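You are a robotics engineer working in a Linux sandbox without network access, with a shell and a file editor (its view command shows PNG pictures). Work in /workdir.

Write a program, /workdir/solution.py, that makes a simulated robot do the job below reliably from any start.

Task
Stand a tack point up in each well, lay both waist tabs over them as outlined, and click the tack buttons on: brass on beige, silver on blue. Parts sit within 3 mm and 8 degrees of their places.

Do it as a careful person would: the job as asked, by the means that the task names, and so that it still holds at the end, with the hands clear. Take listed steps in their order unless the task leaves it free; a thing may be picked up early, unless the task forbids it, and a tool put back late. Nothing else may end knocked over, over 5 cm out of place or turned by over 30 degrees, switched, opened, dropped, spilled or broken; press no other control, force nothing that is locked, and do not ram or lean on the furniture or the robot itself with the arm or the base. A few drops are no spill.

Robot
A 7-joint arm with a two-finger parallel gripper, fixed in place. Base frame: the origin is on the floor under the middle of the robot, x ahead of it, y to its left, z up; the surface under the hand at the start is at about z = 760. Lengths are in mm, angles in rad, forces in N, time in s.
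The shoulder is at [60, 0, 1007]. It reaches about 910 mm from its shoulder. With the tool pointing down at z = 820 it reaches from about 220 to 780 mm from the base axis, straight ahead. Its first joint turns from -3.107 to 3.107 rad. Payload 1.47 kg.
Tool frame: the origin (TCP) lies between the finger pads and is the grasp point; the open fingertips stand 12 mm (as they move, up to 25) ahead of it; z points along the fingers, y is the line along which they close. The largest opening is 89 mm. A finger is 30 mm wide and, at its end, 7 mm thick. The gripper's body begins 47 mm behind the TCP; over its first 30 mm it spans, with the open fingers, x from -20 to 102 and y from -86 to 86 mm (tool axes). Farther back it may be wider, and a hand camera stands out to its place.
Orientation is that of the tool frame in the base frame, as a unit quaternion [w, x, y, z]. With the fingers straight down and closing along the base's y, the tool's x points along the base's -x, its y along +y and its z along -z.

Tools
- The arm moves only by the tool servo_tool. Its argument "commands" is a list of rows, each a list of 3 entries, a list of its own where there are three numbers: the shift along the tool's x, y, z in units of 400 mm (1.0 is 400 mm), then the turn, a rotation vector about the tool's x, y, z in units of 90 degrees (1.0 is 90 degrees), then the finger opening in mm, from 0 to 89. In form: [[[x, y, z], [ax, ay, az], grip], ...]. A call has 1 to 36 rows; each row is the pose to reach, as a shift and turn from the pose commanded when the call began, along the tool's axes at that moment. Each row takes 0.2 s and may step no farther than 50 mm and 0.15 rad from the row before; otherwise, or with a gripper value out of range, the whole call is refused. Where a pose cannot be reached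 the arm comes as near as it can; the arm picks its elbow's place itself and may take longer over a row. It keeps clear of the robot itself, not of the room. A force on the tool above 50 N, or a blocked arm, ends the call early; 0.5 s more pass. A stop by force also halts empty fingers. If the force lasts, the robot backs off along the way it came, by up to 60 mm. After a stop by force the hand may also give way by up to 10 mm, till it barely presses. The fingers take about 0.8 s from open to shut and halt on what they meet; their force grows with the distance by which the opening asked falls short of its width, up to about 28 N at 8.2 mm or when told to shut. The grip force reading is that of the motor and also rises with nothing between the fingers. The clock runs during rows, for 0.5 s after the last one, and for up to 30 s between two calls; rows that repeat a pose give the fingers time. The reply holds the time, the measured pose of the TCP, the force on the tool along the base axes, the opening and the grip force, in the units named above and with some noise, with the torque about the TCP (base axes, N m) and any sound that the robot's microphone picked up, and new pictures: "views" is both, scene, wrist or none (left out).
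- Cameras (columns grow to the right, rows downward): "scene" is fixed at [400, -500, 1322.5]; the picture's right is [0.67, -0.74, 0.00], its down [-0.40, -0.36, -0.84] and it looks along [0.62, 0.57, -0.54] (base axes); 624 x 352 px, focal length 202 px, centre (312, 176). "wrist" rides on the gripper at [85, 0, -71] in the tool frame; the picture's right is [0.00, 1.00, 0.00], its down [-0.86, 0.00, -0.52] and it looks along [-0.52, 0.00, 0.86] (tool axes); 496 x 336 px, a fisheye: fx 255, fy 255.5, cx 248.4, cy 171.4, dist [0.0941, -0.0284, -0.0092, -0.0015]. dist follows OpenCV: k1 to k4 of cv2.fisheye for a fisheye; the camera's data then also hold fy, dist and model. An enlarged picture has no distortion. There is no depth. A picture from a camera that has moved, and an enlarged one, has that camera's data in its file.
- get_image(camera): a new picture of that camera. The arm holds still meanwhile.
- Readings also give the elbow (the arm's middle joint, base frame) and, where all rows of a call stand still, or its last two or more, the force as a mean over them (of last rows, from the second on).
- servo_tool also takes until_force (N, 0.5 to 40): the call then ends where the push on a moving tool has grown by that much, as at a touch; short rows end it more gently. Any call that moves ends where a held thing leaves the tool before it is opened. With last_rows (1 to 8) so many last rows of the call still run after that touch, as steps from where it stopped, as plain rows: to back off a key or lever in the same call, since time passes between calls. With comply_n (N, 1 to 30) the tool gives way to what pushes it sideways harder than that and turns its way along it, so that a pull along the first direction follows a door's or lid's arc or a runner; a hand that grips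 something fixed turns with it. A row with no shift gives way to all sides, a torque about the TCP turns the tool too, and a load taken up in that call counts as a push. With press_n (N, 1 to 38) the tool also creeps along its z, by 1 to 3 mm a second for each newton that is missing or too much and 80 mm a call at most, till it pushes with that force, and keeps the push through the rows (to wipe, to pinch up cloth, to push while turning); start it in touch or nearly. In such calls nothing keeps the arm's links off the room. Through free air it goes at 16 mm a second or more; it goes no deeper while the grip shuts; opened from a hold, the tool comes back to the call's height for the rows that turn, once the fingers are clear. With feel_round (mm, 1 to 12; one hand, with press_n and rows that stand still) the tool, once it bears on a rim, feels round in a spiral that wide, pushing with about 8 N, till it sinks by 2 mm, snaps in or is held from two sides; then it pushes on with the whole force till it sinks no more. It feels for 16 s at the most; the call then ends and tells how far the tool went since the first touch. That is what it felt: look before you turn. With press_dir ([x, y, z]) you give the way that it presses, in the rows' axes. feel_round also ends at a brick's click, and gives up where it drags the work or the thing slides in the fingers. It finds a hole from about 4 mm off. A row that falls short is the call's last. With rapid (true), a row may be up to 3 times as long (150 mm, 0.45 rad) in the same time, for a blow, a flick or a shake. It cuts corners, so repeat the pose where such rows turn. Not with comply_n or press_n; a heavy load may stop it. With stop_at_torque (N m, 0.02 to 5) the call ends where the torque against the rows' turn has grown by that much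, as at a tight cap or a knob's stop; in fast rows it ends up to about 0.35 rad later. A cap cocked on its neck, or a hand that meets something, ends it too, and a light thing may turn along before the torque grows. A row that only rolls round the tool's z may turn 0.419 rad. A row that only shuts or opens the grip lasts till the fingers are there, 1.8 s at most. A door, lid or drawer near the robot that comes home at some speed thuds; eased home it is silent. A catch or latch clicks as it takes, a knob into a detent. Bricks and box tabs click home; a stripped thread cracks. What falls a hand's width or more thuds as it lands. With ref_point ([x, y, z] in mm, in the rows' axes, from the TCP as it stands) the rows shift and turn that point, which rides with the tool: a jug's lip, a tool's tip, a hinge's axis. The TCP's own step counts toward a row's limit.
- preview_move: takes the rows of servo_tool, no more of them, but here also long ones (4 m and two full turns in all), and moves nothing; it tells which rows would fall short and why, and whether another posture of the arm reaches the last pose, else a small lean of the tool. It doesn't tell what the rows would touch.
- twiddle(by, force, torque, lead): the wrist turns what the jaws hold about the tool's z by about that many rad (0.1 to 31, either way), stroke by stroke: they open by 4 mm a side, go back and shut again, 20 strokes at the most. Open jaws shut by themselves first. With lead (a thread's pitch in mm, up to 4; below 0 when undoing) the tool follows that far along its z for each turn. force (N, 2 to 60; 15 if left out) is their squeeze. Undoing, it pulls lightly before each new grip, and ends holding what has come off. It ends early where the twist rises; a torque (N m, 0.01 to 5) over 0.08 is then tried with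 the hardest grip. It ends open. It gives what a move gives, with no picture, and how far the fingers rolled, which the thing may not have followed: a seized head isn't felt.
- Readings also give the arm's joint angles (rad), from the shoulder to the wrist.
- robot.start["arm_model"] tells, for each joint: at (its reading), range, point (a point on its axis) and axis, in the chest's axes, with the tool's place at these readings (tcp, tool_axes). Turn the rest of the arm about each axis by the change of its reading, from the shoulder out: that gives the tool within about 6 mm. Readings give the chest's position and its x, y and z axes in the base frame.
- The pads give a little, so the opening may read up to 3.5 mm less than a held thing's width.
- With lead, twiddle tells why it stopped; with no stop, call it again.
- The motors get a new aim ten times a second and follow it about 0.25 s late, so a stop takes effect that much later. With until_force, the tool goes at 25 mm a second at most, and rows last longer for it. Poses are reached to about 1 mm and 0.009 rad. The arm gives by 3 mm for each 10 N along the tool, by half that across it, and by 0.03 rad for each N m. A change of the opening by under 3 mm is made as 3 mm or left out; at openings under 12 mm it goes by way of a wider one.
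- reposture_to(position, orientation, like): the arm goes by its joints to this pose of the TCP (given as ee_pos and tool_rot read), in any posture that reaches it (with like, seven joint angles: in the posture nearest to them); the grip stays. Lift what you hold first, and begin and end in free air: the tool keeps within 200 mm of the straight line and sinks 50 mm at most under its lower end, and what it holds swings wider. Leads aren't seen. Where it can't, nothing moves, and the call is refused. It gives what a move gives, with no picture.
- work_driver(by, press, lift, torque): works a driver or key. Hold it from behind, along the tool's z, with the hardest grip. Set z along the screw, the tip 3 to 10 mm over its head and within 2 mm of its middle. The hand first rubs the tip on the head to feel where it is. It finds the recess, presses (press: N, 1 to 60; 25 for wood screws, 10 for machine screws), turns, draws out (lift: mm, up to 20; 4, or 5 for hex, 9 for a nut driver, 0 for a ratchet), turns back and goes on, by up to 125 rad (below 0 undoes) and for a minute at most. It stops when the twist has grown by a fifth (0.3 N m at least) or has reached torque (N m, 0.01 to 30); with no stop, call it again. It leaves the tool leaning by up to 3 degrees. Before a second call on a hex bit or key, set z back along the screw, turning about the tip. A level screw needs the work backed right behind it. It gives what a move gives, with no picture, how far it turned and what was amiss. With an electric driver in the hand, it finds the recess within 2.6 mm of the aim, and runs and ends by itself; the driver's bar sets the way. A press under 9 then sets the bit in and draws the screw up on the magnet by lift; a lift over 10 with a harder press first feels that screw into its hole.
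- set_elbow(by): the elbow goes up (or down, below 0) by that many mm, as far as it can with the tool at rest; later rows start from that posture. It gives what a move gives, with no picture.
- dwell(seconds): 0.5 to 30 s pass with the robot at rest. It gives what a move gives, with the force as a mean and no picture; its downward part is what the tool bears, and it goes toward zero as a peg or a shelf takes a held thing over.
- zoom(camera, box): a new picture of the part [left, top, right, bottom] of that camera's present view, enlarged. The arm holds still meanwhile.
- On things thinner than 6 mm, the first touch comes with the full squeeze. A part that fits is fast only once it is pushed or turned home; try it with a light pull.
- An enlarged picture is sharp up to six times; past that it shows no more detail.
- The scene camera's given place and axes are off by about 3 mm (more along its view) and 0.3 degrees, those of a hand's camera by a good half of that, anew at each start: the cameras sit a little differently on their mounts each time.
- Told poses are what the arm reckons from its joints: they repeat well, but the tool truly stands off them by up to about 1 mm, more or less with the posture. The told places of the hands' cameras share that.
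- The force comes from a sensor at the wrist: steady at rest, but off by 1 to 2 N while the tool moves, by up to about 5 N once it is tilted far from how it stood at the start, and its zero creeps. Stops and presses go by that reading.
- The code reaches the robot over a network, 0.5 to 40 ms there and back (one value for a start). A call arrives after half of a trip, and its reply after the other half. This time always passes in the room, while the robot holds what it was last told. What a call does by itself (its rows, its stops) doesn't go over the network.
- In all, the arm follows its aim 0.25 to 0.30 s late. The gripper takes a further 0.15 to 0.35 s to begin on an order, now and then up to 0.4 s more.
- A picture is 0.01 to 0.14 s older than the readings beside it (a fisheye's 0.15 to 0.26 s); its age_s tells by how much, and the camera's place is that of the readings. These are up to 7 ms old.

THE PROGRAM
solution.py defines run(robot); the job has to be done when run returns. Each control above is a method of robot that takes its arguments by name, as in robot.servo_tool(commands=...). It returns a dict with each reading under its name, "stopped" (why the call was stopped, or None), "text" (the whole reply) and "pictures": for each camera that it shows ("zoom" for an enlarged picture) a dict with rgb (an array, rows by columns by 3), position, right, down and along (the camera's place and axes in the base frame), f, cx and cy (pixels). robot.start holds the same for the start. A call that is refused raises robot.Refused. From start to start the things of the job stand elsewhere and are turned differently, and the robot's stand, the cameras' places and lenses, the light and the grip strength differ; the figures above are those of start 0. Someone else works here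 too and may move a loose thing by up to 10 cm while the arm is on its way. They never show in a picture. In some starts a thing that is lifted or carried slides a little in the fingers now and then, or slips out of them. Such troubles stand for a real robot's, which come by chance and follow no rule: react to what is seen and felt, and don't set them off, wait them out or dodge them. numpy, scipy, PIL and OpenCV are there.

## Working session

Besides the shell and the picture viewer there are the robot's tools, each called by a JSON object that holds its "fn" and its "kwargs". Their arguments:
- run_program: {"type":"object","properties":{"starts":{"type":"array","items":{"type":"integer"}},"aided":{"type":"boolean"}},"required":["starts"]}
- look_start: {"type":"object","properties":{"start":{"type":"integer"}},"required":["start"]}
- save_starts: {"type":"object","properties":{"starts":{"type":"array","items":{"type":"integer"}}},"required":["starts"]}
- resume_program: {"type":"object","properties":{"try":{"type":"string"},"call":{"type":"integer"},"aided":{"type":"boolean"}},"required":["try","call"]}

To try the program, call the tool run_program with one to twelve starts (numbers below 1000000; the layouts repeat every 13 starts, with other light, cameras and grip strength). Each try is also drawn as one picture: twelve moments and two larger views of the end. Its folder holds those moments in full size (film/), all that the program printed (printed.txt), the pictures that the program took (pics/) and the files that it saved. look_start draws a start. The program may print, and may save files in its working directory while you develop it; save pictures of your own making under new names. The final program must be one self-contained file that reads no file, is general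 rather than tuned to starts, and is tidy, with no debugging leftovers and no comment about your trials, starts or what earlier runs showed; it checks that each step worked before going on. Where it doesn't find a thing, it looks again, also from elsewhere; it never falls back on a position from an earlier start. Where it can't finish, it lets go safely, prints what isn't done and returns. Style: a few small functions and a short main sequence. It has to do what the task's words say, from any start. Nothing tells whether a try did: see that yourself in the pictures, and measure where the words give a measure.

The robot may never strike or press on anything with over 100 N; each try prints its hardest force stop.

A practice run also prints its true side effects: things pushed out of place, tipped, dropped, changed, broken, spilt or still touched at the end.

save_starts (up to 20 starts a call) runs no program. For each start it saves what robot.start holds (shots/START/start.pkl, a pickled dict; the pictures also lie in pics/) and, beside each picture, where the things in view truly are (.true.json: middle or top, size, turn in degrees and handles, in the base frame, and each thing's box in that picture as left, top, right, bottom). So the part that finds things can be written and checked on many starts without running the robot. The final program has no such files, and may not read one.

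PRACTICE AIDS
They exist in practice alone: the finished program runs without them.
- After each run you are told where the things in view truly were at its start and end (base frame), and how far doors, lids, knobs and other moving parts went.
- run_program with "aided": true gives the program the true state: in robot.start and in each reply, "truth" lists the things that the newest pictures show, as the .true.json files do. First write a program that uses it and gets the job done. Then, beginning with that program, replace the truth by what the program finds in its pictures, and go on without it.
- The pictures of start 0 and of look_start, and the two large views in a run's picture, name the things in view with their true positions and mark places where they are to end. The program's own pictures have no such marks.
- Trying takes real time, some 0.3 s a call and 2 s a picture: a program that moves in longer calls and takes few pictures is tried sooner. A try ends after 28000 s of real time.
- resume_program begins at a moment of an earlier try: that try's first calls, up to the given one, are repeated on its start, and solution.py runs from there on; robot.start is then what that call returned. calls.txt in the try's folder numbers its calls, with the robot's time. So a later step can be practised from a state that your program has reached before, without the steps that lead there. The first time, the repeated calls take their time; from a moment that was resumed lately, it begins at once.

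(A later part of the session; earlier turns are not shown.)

```bash
cd /workdir && sed -n 1,480p solution.py
```

```text
"""Sets jeans buttons: tacks into the jig's wells, waist tabs over them, buttons clicked on top.

Everything is found in the hand camera's pictures by fitting edge models of the things.
Lengths are in mm, angles in rad, places in the base frame.
"""
from collections import namedtuple
from functools import lru_cache
from itertools import islice, product

import cv2
import numpy as np
from scipy import ndimage
from scipy.optimize import least_squares
from scipy.spatial.transform import Rotation

UP = np.array([0.0, 0.0, 1.0])
TABLE = 760.0       # nominal level of the table
HIGH = 1130.0       # a level of the TCP above all the furniture
FREE = TABLE + 180  # the level of the TCP above which a leaning hand may swing
CARRY = TABLE + 70  # the level of the fingertips on their way over the table
JIG_HALF, JIG_HEIGHT, WELL_DEPTH = (90.0, 64.0), 13.0, 3.0
TAB_WIDTH, TAB_HEIGHT, BOARD_HEIGHT = 36.0, 4.0, 6.0
WELLS = (-52.0, -12.0, 42.0)                # along the jig, and along a tab
ROWS = {"beige": -34.0, "blue": 34.0}       # across the jig
TAB_COLOURS = {"beige": (0.22, 0.32), "blue": (-0.45, -0.32)}   # redness, yellowness

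# ---------------------------------------------------------------- geometry

def unit(v):
    return v / (np.linalg.norm(v, axis=-1, keepdims=True) + 1e-12)


def heading(angle):
    return np.array([np.cos(angle), np.sin(angle), 0.0])


def bearing(v):
    return np.arctan2(v[1], v[0])


def wrap(angle):
    return (angle + np.pi) % (2 * np.pi) - np.pi


def any_within(places, point, radius):
    """Whether one of the places is that near to the point, seen from above."""
    return any(np.linalg.norm((place - point)[:2]) < radius for place in places)


def turn(vector):
    return cv2.Rodrigues(np.array(vector, float))[0]


def project(pic, points):
    """Pixel places of points in a pinhole or fisheye picture."""
    d = points - pic["position"]
    x, y, z = d @ pic["right"], d @ pic["down"], d @ pic["along"]
    if "dist" in pic:
        r = np.hypot(x, y) + 1e-9
        angle = np.arctan2(r, z)
        gain = angle * np.polyval([*pic["dist"][::-1], 1], angle ** 2) / r
    else:
        gain = 1 / np.maximum(z, 1e-3)
    return np.stack([pic["cx"] + pic["f"] * x * gain, pic["cy"] + pic.get("fy", pic["f"]) * y * gain], -1)


def onto_level(eye, points, z):
    """Where the rays from the eye through the points meet the level z."""
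    return eye + (points - eye) * (z - eye[2]) / (points[..., 2:] - eye[2])


# ---------------------------------------------------------------- edge models
# A model maps a pose and the camera's place to edge points, their tangents and which are seen.

def polygon(corners, step):
    corners = np.c_[corners, np.zeros(len(corners))]
    points, tangents = [], []
    for a, b in zip(corners, np.roll(corners, -1, 0)):
        length = np.linalg.norm(b - a)
        along = np.linspace(2, length - 2, int(length / step))
        points += [a + s * unit(b - a) for s in along]
        tangents += [unit(b - a)] * len(along)
    return np.array(points), np.array(tangents)


def circle(x, y, radius, count):
    a = np.arange(count) * 2 * np.pi / count
    radial = np.c_[np.cos(a), np.sin(a), 0 * a]
    return [x, y, 0] + radius * radial, np.cross(UP, radial)


def arrow(back, shoulder, tip, half, y=0.0):
    return polygon(np.array([[back, -half], [shoulder, -half], [tip, 0], [shoulder, half], [back, half]]) + [0, y], 3.0)


class Flat:
    """Edges in one plane. Pose: place, heading, and lean about the base's x and y."""

    def __init__(self, *pieces):
        self.points, self.tangents = (np.vstack(p) for p in zip(*pieces))

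    @staticmethod
    def axes(pose):
        return turn([pose[4], pose[5], 0]) @ turn(pose[3] * UP)

    def at(self, pose):
        return pose[:3] + self.points @ self.axes(pose).T

    def __call__(self, pose, eye, cull=True):
        return self.at(pose), self.tangents @ self.axes(pose).T, np.ones(len(self.points), bool)


class Turned:
    """A body of revolution, given by (height, radius) of its outline and of further rings on its faces.

    Pose: the middle, then the rotation that takes its axis from upright.
    Only edges that stand more than front ahead of the axis, toward the camera, count as seen."""

    def __init__(self, profile, rings, front=-np.inf):
        self.height, self.radius, self.front = profile[-1][0], max(r for _, r in profile), front
        self.profile = np.array(profile) - [self.height / 2, 0]
        pieces = [circle(0, 0, r, int(14 + 4 * r)) for _, r in rings]
        self.points = np.vstack([p + (h - self.height / 2) * UP for (p, _), (h, _) in zip(pieces, rings)])
        self.tangents = np.vstack([t for _, t in pieces])
        walls = [(np.arange(a[0] + 0.5, b[0], 0.8), a[1])
                 for a, b in zip(self.profile, self.profile[1:]) if a[1] == b[1]]
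        self.walls = np.array([(h, side * r) for hs, r in walls for h in hs for side in (-1, 1)])

    def rise(self, tilt):
        """How far the middle is above the lowest point."""
        return (self.profile @ [-np.cos(tilt), np.sin(tilt)]).max()

    def __call__(self, pose, eye, cull=True):
        R = turn([pose[3], pose[4], 0])
        sight = unit((eye - pose[:3]) @ R)
        side = unit(np.cross(UP, sight + 1e-6))
        points = np.vstack([self.points, self.walls[:, :1] * UP + self.walls[:, 1:] * side])
        tangents = np.vstack([self.tangents, np.tile(UP, (len(self.walls), 1))])
        seen = None
        if cull:
            ray = points[:, None] + np.arange(0.6, 20, 0.7)[:, None] * sight
            bound = np.interp(ray[..., 2], *self.profile.T, left=0, right=0)
            seen = ~(np.hypot(ray[..., 0], ray[..., 1]) < bound - 0.15).any(1)
            seen &= np.linalg.norm(np.cross(tangents, sight), axis=1) > 0.35
            seen &= points @ np.cross(side, UP) > self.front
        return pose[:3] + points @ R.T, tangents @ R.T, seen


JIG = Flat(*[arrow(-77.5 - d, 59.07 + 0.39 * d, 81.38 + 1.48 * d, 20.51 + d, y)  # both edges of each printed outline
             for y in ROWS.values() for d in (-1.15, 1.15)])
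TAB = Flat(arrow(-75, 57, 78, 18), *[circle(x, 0, 2.85, 16) for x in WELLS])
TACK_SHAPE = ([(0, 6.4), (0.4, 7), (1.75, 7), (2.5, 6.2), (2.51, 2), (13, 2), (15, 0.5)],
              [(0.3, 6.9), (1.75, 7), (2.5, 6.2), (13, 2)])
TACK = Turned(*TACK_SHAPE)
HELD_TACK = Turned(*TACK_SHAPE, front=2.5)               # the rim that shows beside the fingers
POINT = Turned([(0, 2), (6, 2), (8, 0.5)], [(6, 2)])     # what stands out of a tab
BUTTON = Turned([(0, 6.05), (3.4, 6.05), (4.5, 9.45), (10, 9.45), (11, 8.55)],
                [(0, 3.4), (0, 6.05), (4.5, 9.45), (10, 9.45), (11, 8.55), (11, 7.35)])

# ---------------------------------------------------------------- fitting models to pictures

DARK = 14.0
TONES = np.array([[1 / 3, 2, 0], [1 / 3, -2, 1], [1 / 3, 0, -1]], np.float32)


def tones(rgb):
    """Brightness, redness and yellowness on a log scale; shadows change the last two little."""
    return np.log(rgb + DARK) @ TONES


def plan(pic, centre, half, step):
    """Tones of the picture laid onto the level of centre (rows along y), and where they are valid."""
    s = np.arange(-round(half / step), round(half / step) + 1) * step
    x, y = np.meshgrid(s, s)
    uv = project(pic, centre + np.dstack([x, y, 0 * x])).astype(np.float32)
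    shrink = step * pic["f"] / np.linalg.norm(centre - pic["position"])
    rgb = cv2.GaussianBlur(pic["rgb"].astype(np.float32), (0, 0), max(0.4 * shrink, 0.3))
    valid = ((uv > 1) & (uv < np.array(rgb.shape[1::-1]) - 2)).all(-1)
    return tones(cv2.remap(rgb, uv, None, cv2.INTER_LINEAR, borderMode=cv2.BORDER_REPLICATE)), valid


def edge_field(tone, valid, blur=1.0):
    """Direction of the edges as a doubled angle, with a length near 1 where they are clear."""
    gx, gy = (ndimage.gaussian_filter(tone, (blur, blur, 0), order=o) for o in ((0, 1, 0), (1, 0, 0)))
    z = ((gx + 1j * gy) ** 2).sum(-1) / ((gx ** 2 + gy ** 2).sum(-1) + (0.03 / blur) ** 2) * valid
    return np.dstack([z.real, z.imag]).astype(np.float32)


def stencil(model, pose, eye, step, size):
    """The model's edges as they would lie in a plan on the pose's level; all directions count about alike."""
    points, tangents, seen = model(pose, eye)
    at = onto_level(eye, points[seen], pose[2])
    along = onto_level(eye, points[seen] + 0.1 * tangents[seen], pose[2]) - at
    angle = 2 * np.arctan2(along[:, 1], along[:, 0])
    col, row = (np.round((at - pose[:3])[:, :2] / step).astype(int).clip(-size, size) + size).T
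    weight = 1 / (0.02 + np.exp(2 * np.cos(angle - angle[:, None]) - 2).mean(1))
    image = np.zeros((2 * size + 1, 2 * size + 1, 2), np.float32)
    np.add.at(image, (row, col), -(weight * [np.cos(angle), np.sin(angle)]).T / weight.sum())
    return image


def score_maps(model, pics, centre, attitudes, span, step, heights=(0.0,)):
    """For each attitude and height: (the pose at centre, a plan of how well the model matches all pictures)."""
    size = int(np.linalg.norm(model.points, axis=1).max() * (1.5 if isinstance(model, Turned) else 1.1) / step)
    fields = [edge_field(*plan(pic, centre, (round(span / step) + size) * step, step)) for pic in pics]
    for attitude in attitudes:
        pose = np.r_[centre, attitude]
        maps = [cv2.matchTemplate(field, stencil(model, pose, pic["position"], step, size), cv2.TM_CCORR)
                for pic, field in zip(pics, fields)]
        for dz in heights:
            shifts = [(onto_level(pic["position"], centre + dz * UP, centre[2]) - centre)[:2] / step for pic in pics]
            moved = [cv2.warpAffine(m, np.c_[np.eye(2), -shift], m.shape[::-1]) for m, shift in zip(maps, shifts)]
            yield np.r_[centre + dz * UP, attitude], np.mean(moved, axis=0)


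def search(model, pics, centre, attitudes, span, step, heights=(0.0,)):
    """The best match (score, pose) for each attitude and height within span of centre, best first."""
    found = []
    for pose, scores in score_maps(model, pics, centre, attitudes, span, step, heights):
        _, score, _, cell = cv2.minMaxLoc(scores)
        pose[:2] += (np.array(cell) - len(scores) // 2) * step
        found.append((score, pose))
    return sorted(found, key=lambda f: -f[0])


def agreement(model, pics, pose):
    """The match of the model at just this pose."""
    return search(model, pics, pose[:3], [pose[3:]], 0.25, 0.25)[0][0]


def best_of(model, pics, poses):
    """The pose that matches best, as (score, pose)."""
    return max(((agreement(model, pics, pose), pose) for pose in poses), key=lambda f: f[0])


def peaks(model, pic, centre, attitudes, span, step, least):
    """All separate matches (score, pose) in a picture that score more than least."""
    best = which = 0
    for number, (_, scores) in enumerate(score_maps(model, [pic], centre, attitudes, span, step)):
        which, best = np.where(scores > best, number, which), np.maximum(best, scores)
    cells = np.argwhere((best == ndimage.maximum_filter(best, int(15 / step))) & (best > least))
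    places = centre + np.c_[cells[:, ::-1] - len(best) // 2, np.zeros(len(cells))] * step
    return [(best[row, col], np.r_[place, attitudes[which[row, col]]]) for place, (row, col) in zip(places, cells)]


def nearest_edges(model, pose, pic, reach):
    """For each visible model point the edge near it: (point numbers, pixel, normal in mm a pixel, weight)."""
    points, tangents, seen = model(pose, pic["position"])
    uv = project(pic, points)
    along = unit(project(pic, points + 0.1 * tangents) - uv)
    scale = pic["f"] / np.mean((points - pic["position"]) @ pic["along"])
    index = np.flatnonzero(seen & (uv > 4).all(1) & (uv < np.array(pic["rgb"].shape[1::-1]) - 5).all(1))
    uv, normal = uv[index], along[index] @ [[0, 1], [-1, 0]]
    blur = max(0.8, 0.12 * scale)
    s = np.arange(-reach * scale - 3 * blur, reach * scale + 3 * blur, 0.25)
    at = (uv[:, None] + s[:, None] * normal[:, None]).astype(np.float32)
    if len(index) == 0:
        return index, uv, normal, np.zeros(0)
    rgb = cv2.remap(cv2.GaussianBlur(pic["rgb"].astype(np.float32), (0, 0), 0.6 * blur), at, None, cv2.INTER_LINEAR)
    light = ndimage.gaussian_filter1d(rgb, 24 * blur, axis=1) + DARK
    change = ndimage.gaussian_filter1d(rgb, 3 * blur, axis=1, order=1) / light
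    slope = np.linalg.norm(change @ TONES, axis=2) * 4 * blur
    crests = slope * (slope == ndimage.maximum_filter1d(slope, 3, axis=1))
    strength = crests / (crests + 0.06) * np.exp(-0.5 * (s / (0.6 * reach * scale)) ** 2)
    best = strength.argmax(1)
    return index, uv + s[best, None] * normal, normal / scale, strength.max(1)


def misfit(model, pose, pic, edges):
    index, uv, normal, weight = edges
    return ((project(pic, model(pose, pic["position"], False)[0][index]) - uv) * normal).sum(1) * weight


def refine(model, pose, pics, reaches, free=None):
    """Pulls the model onto the pictures' edges. Returns (how well they agree, 0 to 1; pose)."""
    free = np.arange(len(pose)) if free is None else np.array(free)
    scale = np.r_[1, 1, 1, np.full(len(pose) - 3, 1 / np.abs(model.points).max())][free]
    for reach in reaches:
        edges = [nearest_edges(model, pose, pic, reach) for pic in pics]

        def moved(change):
            return pose + np.bincount(free, change * scale, len(pose))

        def errors(change):
            return np.concatenate([misfit(model, moved(change), p, e) for p, e in zip(pics, edges)] + [0.03 * change])

        pose = moved(least_squares(errors, np.zeros(len(free)), loss="cauchy", f_scale=0.25 * reach, max_nfev=6).x)
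    weights = np.concatenate([nearest_edges(model, pose, pic, reaches[-1])[3] for pic in pics])
    return weights.sum() / max(len(weights), 30), pose


# ---------------------------------------------------------------- telling parts in pictures

Kind = namedtuple("Kind", "name model colour")
COPPER = Kind("tack", TACK, (1.15, 0.6))
BRASS = Kind("brass button", BUTTON, (0.72, 1.2))
SILVER = Kind("silver button", BUTTON, (0.14, 0.09))
Part = namedtuple("Part", "kind pose")


def leanings(model, count):
    """Rotations that spread a part's axis evenly, count steps to half a turn. A tack can't stand on its point."""
    return [tilt * heading(a)[:2] for tilt in np.linspace(0, np.pi, count + 1) if model is BUTTON or tilt < 2.2
            for a in np.linspace(0, 2 * np.pi, max(1, round(2 * count * np.sin(tilt))), endpoint=False)]


def axis_of(pose):
    return turn([pose[3], pose[4], 0])[:, 2]


def tone_at(pic, point, half):
    return np.median(plan(pic, point, half, half / 8)[0], axis=(0, 1))


def colour_at(pic, point, half):
    """Redness and yellowness round a point."""
    return tone_at(pic, point, half)[1:]


def weakest_sides(model, pic, pose):
    """The model's match in the three worst of eight sectors round its middle. Corners of other things fail here."""
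    field, image = edge_field(*plan(pic, pose[:3], 15, 0.5)), stencil(model, pose, pic["position"], 0.5, 29)
    sector = np.floor(np.arctan2(*np.mgrid[-29:30, -29:30]) * 4 / np.pi) % 8
    pieces = [image * (sector == number)[..., None] for number in range(8)]
    scores = [cv2.matchTemplate(field, piece, cv2.TM_CCORR).max() / (np.linalg.norm(piece, axis=2).sum() + 1e-6)
              for piece in pieces]
    return np.mean(sorted(scores)[:3])


def sightings(pic, centre, span, axes):
    """Places that may hold a part, as (promise, kind, place), in a square of the picture with these level axes."""
    pic, found = dict(pic, **{key: pic[key] @ axes for key in ("position", "right", "down", "along")}), []
    for model in (TACK, BUTTON):
        for score, pose in peaks(model, pic, centre @ axes, leanings(model, 9), span, 0.7, 0.4):
            shape, colour = (score + weakest_sides(model, pic, pose)) / 2, colour_at(pic, pose[:3], 0.65 * model.radius)
            found += [(shape - min(0.2 * np.linalg.norm(colour - kind.colour), 0.12), kind, axes @ pose[:3])
                      for kind in (COPPER, BRASS, SILVER) if kind.model is model]
    rivals = [max(promise for promise, _, other in found if any_within([other], place, 10)) for _, _, place in found]
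    return [(promise - (rival - promise) / 2, kind, place) for (promise, kind, place), rival in zip(found, rivals)]


def tilt_of(pose):
    return np.arccos(np.clip(axis_of(pose)[2], -1, 1))


def foot_of(model, pose):
    """The level of a part's lowest point."""
    return pose[2] - model.rise(tilt_of(pose))


def fit_part(model, pics, point, span):
    """The model's best pose near the point in two or more pictures: (score, pose). Upright is preferred."""
    heights = np.arange(TABLE + 2, TABLE + 32, 1.25) - point[2]
    found = search(model, pics, point, leanings(model, 12), span, 0.5, heights)
    guesses = list(islice((pose for _, pose in found if foot_of(model, pose) > TABLE - 2.5), 300))
    upright = [pose for pose in guesses if not pose[3:].any()]
    others = [pose for pose in guesses if axis_of(pose) @ axis_of(guesses[0]) < 0.85]
    poses = [refine(model, pose, pics, (1, 0.7, 0.4, 0.4))[1] for pose in guesses[:2] + upright[:1] + others[:1]]
    scores = [agreement(model, pics, pose) + 0.03 * (tilt_of(pose) < 0.1) for pose in poses]
    return max(scores), poses[np.argmax(scores)]


def likeliest_part(pics, point, span):
    """What part the views may show near the point: (score, part)."""
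    (tack, tack_pose), (button, pose) = (fit_part(model, pics, point, span) for model in (TACK, BUTTON))
    if tack > button:
        redness = max(colour_at(pic, tack_pose[:3], 4)[0] for pic in pics)
        score, part = tack - 0.1 * (redness < 0.5), Part(COPPER, tack_pose)
    else:
        yellowness = np.median([colour_at(pic, pose[:3], 6)[1] for pic in pics])
        score, part = button, Part(BRASS if yellowness > 0.65 else SILVER, pose)
    return score * (foot_of(part.kind.model, part.pose) > TABLE - 4), part


def identify(pics, point):
    """The part at the point or else near it, or None. A weak match may be the edge of a better one."""
    for span in (12, 28):
        score, part = likeliest_part(pics, point, span)
        if 0.4 < score < 0.65 and not any_within([point], part.pose[:3], 4):
            score, part = likeliest_part(pics, part.pose[:3], 12)
        if score > 0.45:
            return part
    return None


# ---------------------------------------------------------------- the arm and its camera

SHOULDER = np.array([60.0, 0.0, 1007.0])
WRIST = 247.0         # how far the wrist's joint is behind the TCP
STRAIGHT_DOWN = 0.54  # the pitch at which the camera looks straight down


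def attitude(yaw, pitch=0.0):
    """Tool axes with the camera looking toward yaw. At pitch 0 the fingers point straight down."""
    c, s = np.cos(yaw), np.sin(yaw)
    return np.array([[-c, -s, 0], [-s, c, 0], [0, 0, -1.0]]) @ turn([0, pitch, 0])


def swing_level(R):
    """The lowest level from or to which the hand travels in this attitude."""
    return FREE if R[2, 2] > -0.98 else CARRY


def roll(p, R):
    """About what the last joint reads at this pose."""
    return wrap(bearing(p - SHOULDER) - bearing(R[:, 1]) - np.pi / 2)


def spare_reach(p, R):
    """How much farther the arm could stretch at this pose."""
    wrist = p - WRIST * R[:, 2] - SHOULDER
    along = wrist @ R[:, 2]
    return 640 - np.hypot(along, np.sqrt(wrist @ wrist - along ** 2) - 76)


def reachable(p, R, margin=0.0):
    cramped = any_within([SHOULDER], p - WRIST * R[:, 2], 170)
    return spare_reach(p, R) > margin and not cramped and abs(roll(p, R)) < 2.75


def leaned(p, R):
    """The attitude R, with the fingers leaning outward by the few degrees that it may take to reach p."""
    leans = [turn(angle * unit(np.cross(p - SHOULDER, UP))) @ R for angle in np.linspace(0, 0.12, 13)]
    return next((lean for lean in leans if spare_reach(p, lean) > 0), leans[-1])


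def fingertips(opening):
    """How far the fingertips stand ahead of the TCP."""
    return np.sqrt(55 ** 2 - (opening / 2 - 9) ** 2) - 30


class Arm:
    def __init__(self, robot):
        self.robot, self.grip, self.clicks, self.pops = robot, 89.0, 0, 0
        self.note(robot.start)
        pic = robot.start["pictures"]["wrist"]
        self.lens = {key: pic[key] for key in ("f", "fy", "cx", "cy", "dist")}
        self.camera_axes = self.R.T @ np.c_[pic["right"], pic["down"], pic["along"]]
        self.mount = self.told_mount = np.r_[(pic["position"] - self.p) @ self.R @ self.camera_axes, 0, 0, 0]

    def note(self, reply, aim=None):
        """Takes in a reply; aim is the pose that was commanded, kept as long as the tool is really there."""
        self.reply = reply
        heard = " ".join(line for line in reply["text"].splitlines() if line.startswith("heard"))
        self.clicks += "snap" in heard or "click" in heard
        self.pops += "pop" in heard
        self.p = np.array(reply["ee_pos"], float)
        self.R = Rotation.from_quat(np.roll(reply["tool_rot"], -1)).as_matrix()
        self.arrived = (aim is not None and not reply["stopped"]
                        and np.linalg.norm(aim[0] - self.p) < 3 and np.abs(aim[1] - self.R).max() < 0.025)
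        self.aim = aim if self.arrived else (self.p, self.R)
        return self.arrived

    def move(self, p=None, R=None, grip=None, step=40.0, hold=2, **options):
        """Goes straight to a pose and tells whether it got there."""
        here, axes = self.aim
        p, R = here if p is None else p, axes if R is None else R
        self.grip = self.grip if grip is None else float(grip)
        shift, swing = (p - here) @ axes, Rotation.from_matrix(axes.T @ R).as_rotvec()
        count = int(np.clip(np.ceil(max(np.linalg.norm(shift) / step, np.linalg.norm(swing) / 0.12)), 1, 36 - hold))
        shares = np.minimum(np.arange(1, count + hold + 1) / count, 1)
        rows = [[list(s * shift / 400), list(s * swing / (np.pi / 2)), self.grip] for s in shares]
        return self.note(self.robot.servo_tool(commands=rows, **options), (p, R))

    def rise(self, level, step=40.0):
        """Goes straight up to the level, if it is lower."""
        if self.p[2] < level - 1:
            self.move(np.r_[self.aim[0][:2], level], step=step)

    def travel(self, p, R):
        """Goes through free air to a pose, ending with the elbow up. Where there is no such way,
        it tries from higher up, and then in any posture."""
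        usual = dict(like=[bearing(p - WRIST * R[:, 2] - SHOULDER), 0.4, 0.0, 1.7, 0.0, 1.2, roll(p, R)])
        quaternion = np.roll(Rotation.from_matrix(R).as_quat(), 1)
        for level, posture in ((max(swing_level(R), swing_level(self.R)), usual), (FREE + 100, usual), (FREE, {})):
            self.rise(level)
            try:
                stopped = self.robot.reposture_to(position=list(p), orientation=list(quaternion), **posture)["stopped"]
            except self.robot.Refused:
                continue
```

```bash
cd /workdir && sed -n 480,930p solution.py
```

```text
                continue
            return self.note(self.robot.dwell(seconds=1.0), None if stopped else (p, R))
        return False

    def face(self, point, distance, pitch=STRAIGHT_DOWN, swing=0.0, tip=0.0):
        """Aims the camera at the point from that distance. It looks toward the base, or is swung from there
        about the vertical, or tipped to one side; the pitch gives way where the arm wouldn't reach."""
        inward = bearing(SHOULDER - point)
        self.rise(CARRY + 70)
        for change in sorted(np.arange(-0.5, 0.85, 0.1), key=abs):
            R = turn(tip * heading(inward)) @ attitude(inward + swing, pitch + change)
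            p, sight = point - R @ self.camera_axes @ (self.mount[:3] + distance * UP), R @ self.camera_axes[:, 2]
            p = p + sight * max(swing_level(R) - p[2], 0) / sight[2]
            if pitch + change > -0.01 and reachable(p, R) and self.travel(p, R):
                return True
        return False

    def look(self, points, margin):
        """An enlarged picture of one or more points and a margin round them."""
        camera = mounted(dict(self.lens, tcp=self.p, told=self.R @ self.camera_axes), self.mount)
        points = np.atleast_2d(points)
        uv = project(camera, points)
        u, v = (uv.min(0) + uv.max(0)) / 2
        distance = np.linalg.norm(points.mean(0) - camera["position"])
        size = max(np.ptp(uv, axis=0).max() / 2 + margin * camera["f"] / distance, 42)
        u, v = np.clip(u, size, 496 - size), np.clip(v, min(size, 168), max(336 - size, 168))
        box = np.clip([u - size, v - size, u + size, v + size], 0, [496, 336, 496, 336])
        return self.picture(self.robot.zoom(camera="wrist", box=[int(b) for b in box]), "zoom")

    def glance(self):
        """The camera's whole view."""
        return self.picture(self.robot.get_image(camera="wrist"), "wrist")

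    def picture(self, reply, name):
        pic = reply["pictures"][name]
        told = np.c_[pic["right"], pic["down"], pic["along"]]
        self.seen = mounted(dict(pic, tcp=pic["position"] - told @ self.told_mount[:3], told=told), self.mount)
        return self.seen


def mounted(pic, mount):
    """The picture's camera data for a camera that sits on the hand as mount says (place, turn)."""
    A = pic["told"] @ turn(mount[3:])
    return dict(pic, position=pic["tcp"] + A @ mount[:3], right=A[:, 0], down=A[:, 1], along=A[:, 2])

# ---------------------------------------------------------------- the jig

class Unfinished(Exception):
    """The job can't be carried on."""


def match_flat(model, pic, centre, yaws, span, step):
    """The best match (score, pose) of a level model."""
    return search(model, [pic], centre, [(yaw, 0, 0) for yaw in yaws], span, step)[0]


def spot_jig(arm):
    """Looks round from high up for the jig's outlines."""
    arm.rise(HIGH)
    start = bearing(arm.p)
    for swing in (0.3, 0.0, -0.3, 0.6, -0.6, 0.9, -0.9, 1.3, -1.3):
        point = 540 * heading(start + swing) + (TABLE + JIG_HEIGHT) * UP
        if arm.face(point, 480):
            score, pose = match_flat(JIG, arm.glance(), point, np.arange(0, 2 * np.pi, 0.05), 300, 1.6)
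            if score > 0.78:
                return pose
    raise Unfinished("the jig was not found")


def fit_jig(pic, pose):
    """The jig's pose near the given one, in an uncalibrated picture."""
    _, pose = match_flat(JIG, pic, pose[:3], pose[3] + np.linspace(-0.05, 0.05, 9), 10, 0.6)
    return refine(JIG, pose, [pic], (2, 1.5, 1, 0.6, 0.6))


def calibrate(arm):
    """Finds the jig, and the camera's true place on the hand from views of it and a touch."""
    for _ in range(3):
        pose = spot_jig(arm)
        pics = [arm.look(JIG.at(pose), 20)
                for swing, pitch, distance in ((0, 0.5, 330), (2.1, 0, 220), (0, 0, 200), (-2.1, 0, 220))
                if arm.face(pose[:3], distance, pitch, swing)]
        fits = [fit_jig(pic, pose) for pic in pics]
        if len(fits) < 3 or min(quality for quality, _ in fits) < 0.5:
            continue
        edges = [nearest_edges(JIG, fit, pic, 0.6) for (_, fit), pic in zip(fits, pics)]

        def errors(x, top=None):
            seen = [misfit(JIG, np.r_[x[6:], 0, 0], mounted(pic, x[:6]), e) for pic, e in zip(pics, edges)]
            told = (x[:6] - arm.told_mount) / np.repeat([4, 0.01], 3)
            return np.concatenate(seen + [told, [0 if top is None else 10 * (x[8] - top)]])

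        result = least_squares(errors, np.r_[arm.mount, fits[0][1][:4]], x_scale="jac")
        top = touch(arm, result.x[6:9]) if result.fun.std() < 0.3 else None
        if top is not None:
            result = least_squares(errors, result.x, x_scale="jac", args=(top,))
            arm.mount = result.x[:6]
            return np.r_[result.x[6:], 0, 0]
    raise Unfinished("the views of the jig do not agree")


def touch(arm, point):
    """The level at which the shut fingers feel a surface near the point, or None."""
    p = point + fingertips(0) * UP
    arm.move(grip=0)
    arm.travel(p + 50 * UP, attitude(bearing(SHOULDER - p)))
    arm.move(p + 6 * UP, until_force=3)
    level = None if arm.move(p - 5 * UP, step=0.7, until_force=2) else arm.p[2] - fingertips(0)
    arm.move(p + 50 * UP, grip=89)
    return level if level is not None and abs(level - point[2]) < 3 else None

# ---------------------------------------------------------------- finding things on the table

class Bench:
    """What is known of the work place."""

    def __init__(self, arm):
        self.arm, self.jig = arm, None
        self.sightings, self.surveys = [], 0  # where loose parts may lie
        self.refuted, self.misses = [], []    # places that held no part; places and attitudes of failed grasps
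        self.hold = None                      # on the thing in the fingers
        self.between_pads = 0.0               # the tool's y at which the camera sees a held tack
        self.homes = {}                       # for each tab, the pose in which it can be laid aside
        self.clicked = {}                     # for each well whose button is on, how many pops had been heard by then

    def at(self, x, y, z=0.0):
        """A point given in the jig's axes."""
        return self.jig[:3] + turn(self.jig[3] * UP) @ [x, y, z]

    def distance(self, points):
        """How far points are from the jig's middle, seen from above."""
        return np.linalg.norm((points - self.jig[:3])[..., :2], axis=-1)

    def gap(self, points):
        """How far points are outside the jig's body, seen from above."""
        local = (points - self.jig[:3]) @ turn(self.jig[3] * UP)
        return np.linalg.norm(np.maximum(np.abs(local[..., :2]) - JIG_HALF, 0), axis=-1)

    def wells(self):
        return [self.at(x, y) for x, y in product(WELLS, ROWS.values())]

    def level(self, points):
        """How high the table, the jig and the tacks and buttons on it stand at these points."""
        radii = [12 if well in self.clicked else 5 for well in product(WELLS, ROWS.values())]
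        at_tack = (np.linalg.norm((points[:, None] - self.wells())[..., :2], axis=2) < radii).any(1)
        return self.jig[2] - JIG_HEIGHT * (self.gap(points) > 0) + (TACK.height - WELL_DEPTH) * at_tack

    def missed_at(self, place):
        """The attitudes of the grasps that failed there."""
        return [R for spot, R in self.misses if any_within([spot], place, 10)]


def jig_stayed(bench):
    """Tells whether the present view clearly shows the jig in its place. A sharp fit renews that place,
    but only a little once there are tabs, whose edges pass for the outlines."""
    known = bench.jig
    pic = bench.arm.look(JIG.at(known), 12)
    score, pose = match_flat(JIG, pic, known[:3], known[3] + np.linspace(-0.04, 0.04, 7), 9, 0.6)
    quality, pose = refine(JIG, pose, [pic], (1, 0.6, 0.6), free=[0, 1, 3])
    stayed = score > 0.5 and any_within([known[:3]], pose[:3], 4) and abs(pose[3] - known[3]) < 0.04
    if stayed and quality > 0.5 and (not bench.homes or any_within([known[:3]], pose[:3], 1.5)):
        bench.jig = pose
    return stayed


def jig_moved(bench):
    """Finds the jig anew from above and tells whether it has been moved. In its known place a weaker match will do,
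    since a tab may hide some of the outlines."""
    arm, known = bench.arm, bench.jig
    arm.face(known[:3], 400, pitch=0.3)
    pic = arm.look(known[:3], 220)
    there, pose = match_flat(JIG, pic, known[:3], known[3] + np.arange(-1, 1, 0.04), 130, 1.3)
    here, _ = match_flat(JIG, pic, known[:3], [known[3]], 4, 1.3)
    pose = known if here > max(there - 0.15, 0.33) else pose if there > 0.5 else np.r_[spot_jig(arm)[:4], 0, 0]
    pic = arm.look(JIG.at(pose), 20)
    _, pose = match_flat(JIG, pic, np.r_[pose[:2], known[2]], pose[3] + np.linspace(-0.05, 0.05, 9), 10, 0.6)
    _, pose = refine(JIG, pose, [pic], (1, 0.6, 0.6), free=[0, 1, 3])
    moved = np.linalg.norm(JIG.at(pose) - JIG.at(known), axis=1).max() > 3.5
    bench.jig = pose if moved else known
    return moved


def survey(bench):
    """Scans the table round the jig for parts, each time from a little elsewhere."""
    arm, change = bench.arm, bench.surveys % 3
    axes = turn(bearing(bench.jig[:3] - SHOULDER) * UP)
    middle, size = np.r_[bench.jig[:2], TABLE + 7] + 25 * change * heading(2.4 * bench.surveys), 62 + 12 * change
    corners = np.array(list(product((-size, size), (-size, size), [0]))) @ axes.T
    bench.sightings, bench.surveys = [], bench.surveys + 1
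    arm.move(grip=89)
    arm.face(middle, 480)
    for i, j in ((-1, 0), (-1, -1), (1, -1), (1, 0), (1, 1), (-1, 1)):
        centre = middle + axes @ [120 * i, 240 * j, 0]
        if arm.face(centre, 480, pitch=0.4):
            for tile in centre + corners:
                bench.sightings += sightings(arm.look(tile + corners, 18), tile, size + 4, axes)


def views(bench, point, half):
    """Pictures of the point from up to three sides, the last from above. The hand keeps to the jig's side."""
    arm = bench.arm
    side = np.copysign(1, np.cross(point - SHOULDER, point - bench.jig[:3])[2])
    slant = 0.5 if np.linalg.norm((point - SHOULDER)[:2]) > 580 else -0.5
    arm.move(grip=89)
    return [arm.look(point, half) for pitch, tip in ((slant, 0), (0, -0.55 * side), (0, 0))
            if arm.face(point, 290 if bench.distance(point) < 130 else 350, STRAIGHT_DOWN + pitch, tip=tip)]


def settled(bench, part):
    """The part on the exact level of the table or the button board, if it lies about there."""
    levels = bench.jig[2] - JIG_HEIGHT + np.array([0, BOARD_HEIGHT])
    change = min(levels - foot_of(part.kind.model, part.pose), key=abs)
    if abs(change) > 3 or bench.gap(part.pose[:3]) == 0:
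        return part
    return part._replace(pose=part.pose + [0, 0, change, 0, 0])


def examine(bench, point):
    """The part that lies at the point or else near it, or None. What is set at other wells doesn't count."""
    pics = views(bench, point, 45)
    part = identify(pics, point) if len(pics) > 1 else None
    for x, y in product(WELLS, ROWS.values()):
        if part and not any_within([point], bench.at(x, y), 0.01):
            radius = 12 if (x, y) in bench.clicked else 4 * (tilt_of(part.pose) < 0.3)
            part = None if any_within([part.pose[:3]], bench.at(x, y), radius) else part
    return part and settled(bench, part)


def find_part(bench, kind):
    """Examines the most promising places till one holds a part of this kind; surveys again where they don't."""
    for attempt in range(5):
        if attempt or not bench.sightings:
            survey(bench)
        if attempt == 3:
            bench.refuted = []
        for _ in range(4 + 4 * attempt):
            barred = bench.refuted + (bench.wells() if attempt < 2 else [])
            hopes = [s for s in bench.sightings if s[1] is kind and not any_within(barred, s[2], 9)]
            if not hopes:
                break
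            _, _, place = max(hopes, key=lambda s: s[0] - 0.04 * len(bench.missed_at(s[2])))
            part = examine(bench, place)
            bench.sightings = [s for s in bench.sightings if not any_within([place], s[2], 10)]
            if part is None:
                bench.refuted.append(place)
            elif part.kind is kind:
                return part
            else:
                bench.sightings.append((1.0, part.kind, part.pose[:3]))
    raise Unfinished(f"no loose {kind.name} was found")


def tab_shows(pic, name, point):
    """Whether the picture has this tab's colour round the point. Redness counts less, as the light changes it most."""
    return np.linalg.norm((colour_at(pic, point, 10) - TAB_COLOURS[name]) * [0.6, 1]) < 0.3


def find_tab(bench, name, buttons):
    """The pose of the tab of this colour. The buttons that it has on hide some of its edges."""
    arm = bench.arm
    arm.move(grip=89)
    for shift in (0, 150, -150, 60, -60):
        centre = bench.jig[:3] + shift * heading(bearing(bench.jig[:3]) + np.pi / 2)
        if arm.face(centre, 480, pitch=0.4):
            pic = arm.glance()
            found = peaks(TAB, pic, centre, [(yaw, 0, 0) for yaw in np.arange(0, 2 * np.pi, 0.05)], 330, 1.4, 0.4)
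            found = [f for f in found if tab_shows(pic, name, f[1][:3] + 15 * heading(f[1][3]))]
            for _, guess in sorted(found, key=lambda f: -f[0])[:3]:
                pose = examine_tab(bench, guess, 0.62 - 0.035 * buttons)
                if pose is not None:
                    return pose
    raise Unfinished(f"the {name} tab was not found")


def examine_tab(bench, guess, least):
    """The exact pose of a tab that lies about as guessed, or None. Level is preferred."""
    pics = views(bench, guess[:3], 100)
    if len(pics) < 2:
        return None
    changes = product(np.linspace(-0.05, 0.05, 5), np.linspace(-0.55, 0.55, 9), np.linspace(-0.25, 0.25, 9))
    attitudes = [(guess[3] + yaw, *(turn(guess[3] * UP) @ [across, along, 0])[:2]) for yaw, across, along in changes]
    found = search(TAB, pics, np.r_[guess[:2], TABLE + 20], attitudes, 12, 1.0, np.linspace(-17, 17, 18))
    score, pose = best_of(TAB, pics, [refine(TAB, pose, pics, (1.5, 1, 0.6, 0.6))[1] for _, pose in found[:4]])
    _, level = refine(TAB, np.r_[pose[:4], 0, 0], pics, (1.5, 1, 0.6, 0.6), free=[0, 1, 2, 3])
    return None if score < least else level if agreement(TAB, pics, level) > score - 0.05 else pose

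# ---------------------------------------------------------------- choosing how to take a part

# Where a part is held: how far above its middle, how wide it is there, and how far inside the fingertips.
Grip = namedtuple("Grip", "height width depth")
CAP, PIN, HEAD = Grip(1.75, 18.9, 3.6), Grip(3.0, 4.0, 4.9), Grip(-6.4, 14.0, 3.5)
# The tool's pose, the width held, the pitch to set the part down with, the tilt left then, and whether it needs none.
Grasp = namedtuple("Grasp", "p R width release left final")
PITCHES = (-0.21, 1.19)  # beyond these the hand's body would come down on the table
TIPS = fingertips(18)
PENCIL_RADIUS, PENCIL_ENDS = 3.9, 17.0  # its ends go that far beyond its paint


def pencil_axis(paint):
    """The middle, direction and half length of a pencil that has its red paint at these points, or None."""
    if len(paint) < 100:
        return None
    along = np.linalg.svd(paint - paint.mean(0), full_matrices=False)[2][0]
    spread = (paint - paint.mean(0)) @ along
    return paint.mean(0) + (spread.min() + spread.max()) / 2 * along, along, np.ptp(spread) / 2 + PENCIL_ENDS


class Clutter:
    """What the hand should keep off, in a view from above: things with strong edges, and above all
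    the pencil, which rolls at the lightest touch."""

    def __init__(self, pic, centre, half):
        tone, valid = plan(pic, centre, half, 1.0)
        slopes = [ndimage.gaussian_filter(tone, (1.3, 1.3, 0), order=order) for order in ((0, 1, 0), (1, 0, 0))]
        self.edges = np.where(valid, np.clip(np.linalg.norm(slopes, axis=(0, 3)) / 0.08 - 0.7, 0, 1), 1)
        x, y = np.meshgrid(*[np.arange(-half, half + 1.0)] * 2)
        self.points = centre + np.dstack([x, y, 0 * x])
        blobs, _ = ndimage.label(valid & (tone[..., 1] - tone[..., 2] > 1.4))
        self.pencil = pencil_axis(self.points[blobs == 1 + np.bincount(blobs.ravel(), minlength=2)[1:].argmax()])

    def at(self, points):
        return ndimage.map_coordinates(self.edges, (points - self.points[0, 0]).T[1::-1], order=0)

    def from_pencil(self, points):
        """How near these points come to the pencil on their way down."""
        if self.pencil is None:
            return np.inf
        middle, along, half = self.pencil
        off = points - middle - np.clip((points - middle) @ along, -half, half)[:, None] * along
        off[:, 2] = np.maximum(points[:, 2] - TABLE - PENCIL_RADIUS, 0)
        return np.linalg.norm(off, axis=1).min() - PENCIL_RADIUS


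def opening_for(width):
    return max(width + 12, 18)


@lru_cache
def hand_points(width):
    """Points on the fingers, open for a thing of that width, and on the rest of the hand, in the tool's axes."""
    across = np.outer((-1, 1), opening_for(width) / 2 + np.array([-4, -1, 2, 5, 8, 11])).ravel()
    fingers = product(np.linspace(-17, 17, 11), across, TIPS - np.array([0, 8, 20]))
    knuckles = product((-15, 0, 15), (-55, -45, -35, 35, 45, 55), (-5, -25))
    body = product((-20, 40, 102), (-86, -43, 0, 43, 86), (-47, -77))
    wrist = product((-50, 50), (-40, -20, 0, 20, 40), (-100, -130, -160, -200, -250))
    return np.array([*fingers, *knuckles, *body, *wrist])


def crowding(bench, clutter, points, place):
    """How badly the hand's points, at work on the place, come near things there or lean out toward the furniture."""
    height = np.maximum(points[:, 2] - TABLE - 6, 0)
    near_things = clutter.at(points) @ (np.exp(-height / 10) + 0.15 * (height < 55)) / 35
    outward = bench.distance(points).max() - max(260, bench.distance(place) + 45)
    return near_things + (max(outward, 0) / 25) ** 2 + 1.5 * max(1.5 - clutter.from_pencil(points), 0)


def sag(R, opening):
    """How far the fingers' lowest corner is below the TCP."""
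    return np.abs(R[2, :2]) @ [15, opening / 2 + 7] - TIPS * R[2, 2]


def attitudes_round(axis):
    """Attitudes of the hand that have this axis between the pads, each with the pitch that makes it upright."""
    level = unit(np.cross(axis, UP) + [0, 1e-6, 0])
    for spin, upright_at in product(np.arange(36) * np.pi / 18, np.arange(-36, 36) * np.pi / 36):
        y = turn(spin * axis) @ level
        R = np.c_[np.cross(axis, y), y, -axis] @ turn([0, upright_at, 0])
        if abs(y[2]) < 0.45 and PITCHES[0] <= np.arctan2(R[2, 0], -R[2, 2]) <= PITCHES[1]:
            yield R, upright_at


def grasps(part):
    """The ways to take a part across its axis, as (effort, grasp). The effort grows with the regrasps still needed."""
    model, middle, tilt = part.kind.model, part.pose[:3], tilt_of(part.pose)
    upright = tilt < 0.13
    axis = UP if upright else axis_of(part.pose)
    grip = CAP if model is BUTTON else PIN if tilt < 1.2 else HEAD
    opening, centre = opening_for(grip.width), middle + grip.height * axis
    for (R, upright_at), x in product(attitudes_round(axis), (-11, 0, 11)):
        p = centre - R @ [x, 0, TIPS - grip.depth]
        p = p + max(foot_of(model, part.pose) + 0.8 - p[2] + sag(R, opening), 0) * UP
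        on_pad = (centre - p) @ R
        if abs(on_pad[0]) > 13.5 or on_pad[2] > TIPS - 1.5 or (grip is PIN and upright_at and x * upright_at >= 0):
            continue
        release = np.clip(upright_at, *PITCHES)
        left, pitched = abs(upright_at - release), attitude(0, release)
        fall = sag(pitched, opening) + pitched[2] @ ((middle - p) @ R) - model.rise(left)
        final = upright and upright_at == 0
        regrasps = (not final) + (left > (0.6 if model is BUTTON else 0.95)) + (left > 1.8)
        lean = np.arccos(min(-R[2, 2], 1))
        off_pad = 0.4 * (x < 11) if grip is PIN else 0.015 * abs(x)
        effort = 1.5 * regrasps + 1.2 * left + 0.5 * lean + 0.2 * abs(release) + 2 * abs(R[2, 1]) + 0.15 * max(fall, 0)
        yield effort + off_pad, Grasp(p, R, grip.width, release, left, final)


def pinches(part):
    """Grasps along a leaning part's axis, by its top. They only serve to take it out of a tight place."""
    model, tilt = part.kind.model, tilt_of(part.pose)
    points, level = model(part.pose, SHOULDER, False)[0], foot_of(model, part.pose) + 9.5
    top = points[points[:, 2] > level]
    for yaw, x in product((np.pi / 2, -np.pi / 2) if np.sin(tilt) > 0.4 else (), (-11, 0, 11)):
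        R = attitude(bearing(axis_of(part.pose)) + yaw)
        centre = R @ ((top @ R).min(0) + (top @ R).max(0)) / 2
        p = np.r_[(centre - x * R[:, 0])[:2], level + TIPS]
        yield Grasp(p, R, BUTTON.height if model is BUTTON else 3.3, 0.0, tilt, False)


def choose_grasp(bench, part):
    """The best grasp that is unlike those that failed there. The camera has to be over the part."""
    place, tried = part.pose[:3], bench.missed_at(part.pose[:3])
    clutter = Clutter(bench.arm.look(place, 110), place, 110)
    clutter.edges[np.linalg.norm(clutter.points - place, axis=2) < part.kind.model.radius + 3.5] = 0
    clutter.edges[(bench.gap(clutter.points) == 0) & (bench.gap(place) > 0)] = 3
    options = list(grasps(part))
    options += [(min(effort for effort, _ in options) + 2, pinch) for pinch in pinches(part)]
    options = [(effort, grasp) for effort, grasp in options if reachable(grasp.p, grasp.R, 4)]
    if not options:
        raise Unfinished(f"a {part.kind.name} is out of reach")

    def cost(option):
        effort, (p, R, width, *_) = option
        repeats = sum(np.exp(-2 * np.sum((R - other) ** 2)) + (R[:, 1] @ other[:, 1]) ** 16 for other in tried)
        effort += 2.5 * (R[2, 2] > -0.6 and bench.distance(place) > 170) + 0.05 * abs(roll(p, R))
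        return effort + crowding(bench, clutter, p + hand_points(width) @ R.T, place) + 0.8 * repeats

    _, grasp = min(options, key=cost)
    return grasp


def free_spot(bench):
    """A bare place on the table beside the jig, and the clutter round it."""
    centre = np.r_[bench.jig[:2], TABLE]
    bench.arm.face(centre, 450)
    clutter = Clutter(bench.arm.look(centre, 220), centre, 200)
    room = ndimage.distance_transform_edt(clutter.edges < 0.6)
    gap = bench.gap(clutter.points)
    remote = np.abs(np.linalg.norm((clutter.points - SHOULDER)[..., :2], axis=2) - 520)
    merit = np.minimum(np.minimum(room, gap), 45) - 0.05 * remote - 100 * (gap > room + 12)
    return clutter.points[np.unravel_index(merit.argmax(), merit.shape)], clutter

# ---------------------------------------------------------------- handling

# The held thing's width, its middle and axes in the tool's axes, and the tool's pose for putting it back.
Hold = namedtuple("Hold", "width middle axes origin")


def carried(p, R):
    """The place over p at which the fingers clear all that lies on the table."""
    return np.r_[p[:2], CARRY + sag(R, 20)]
```

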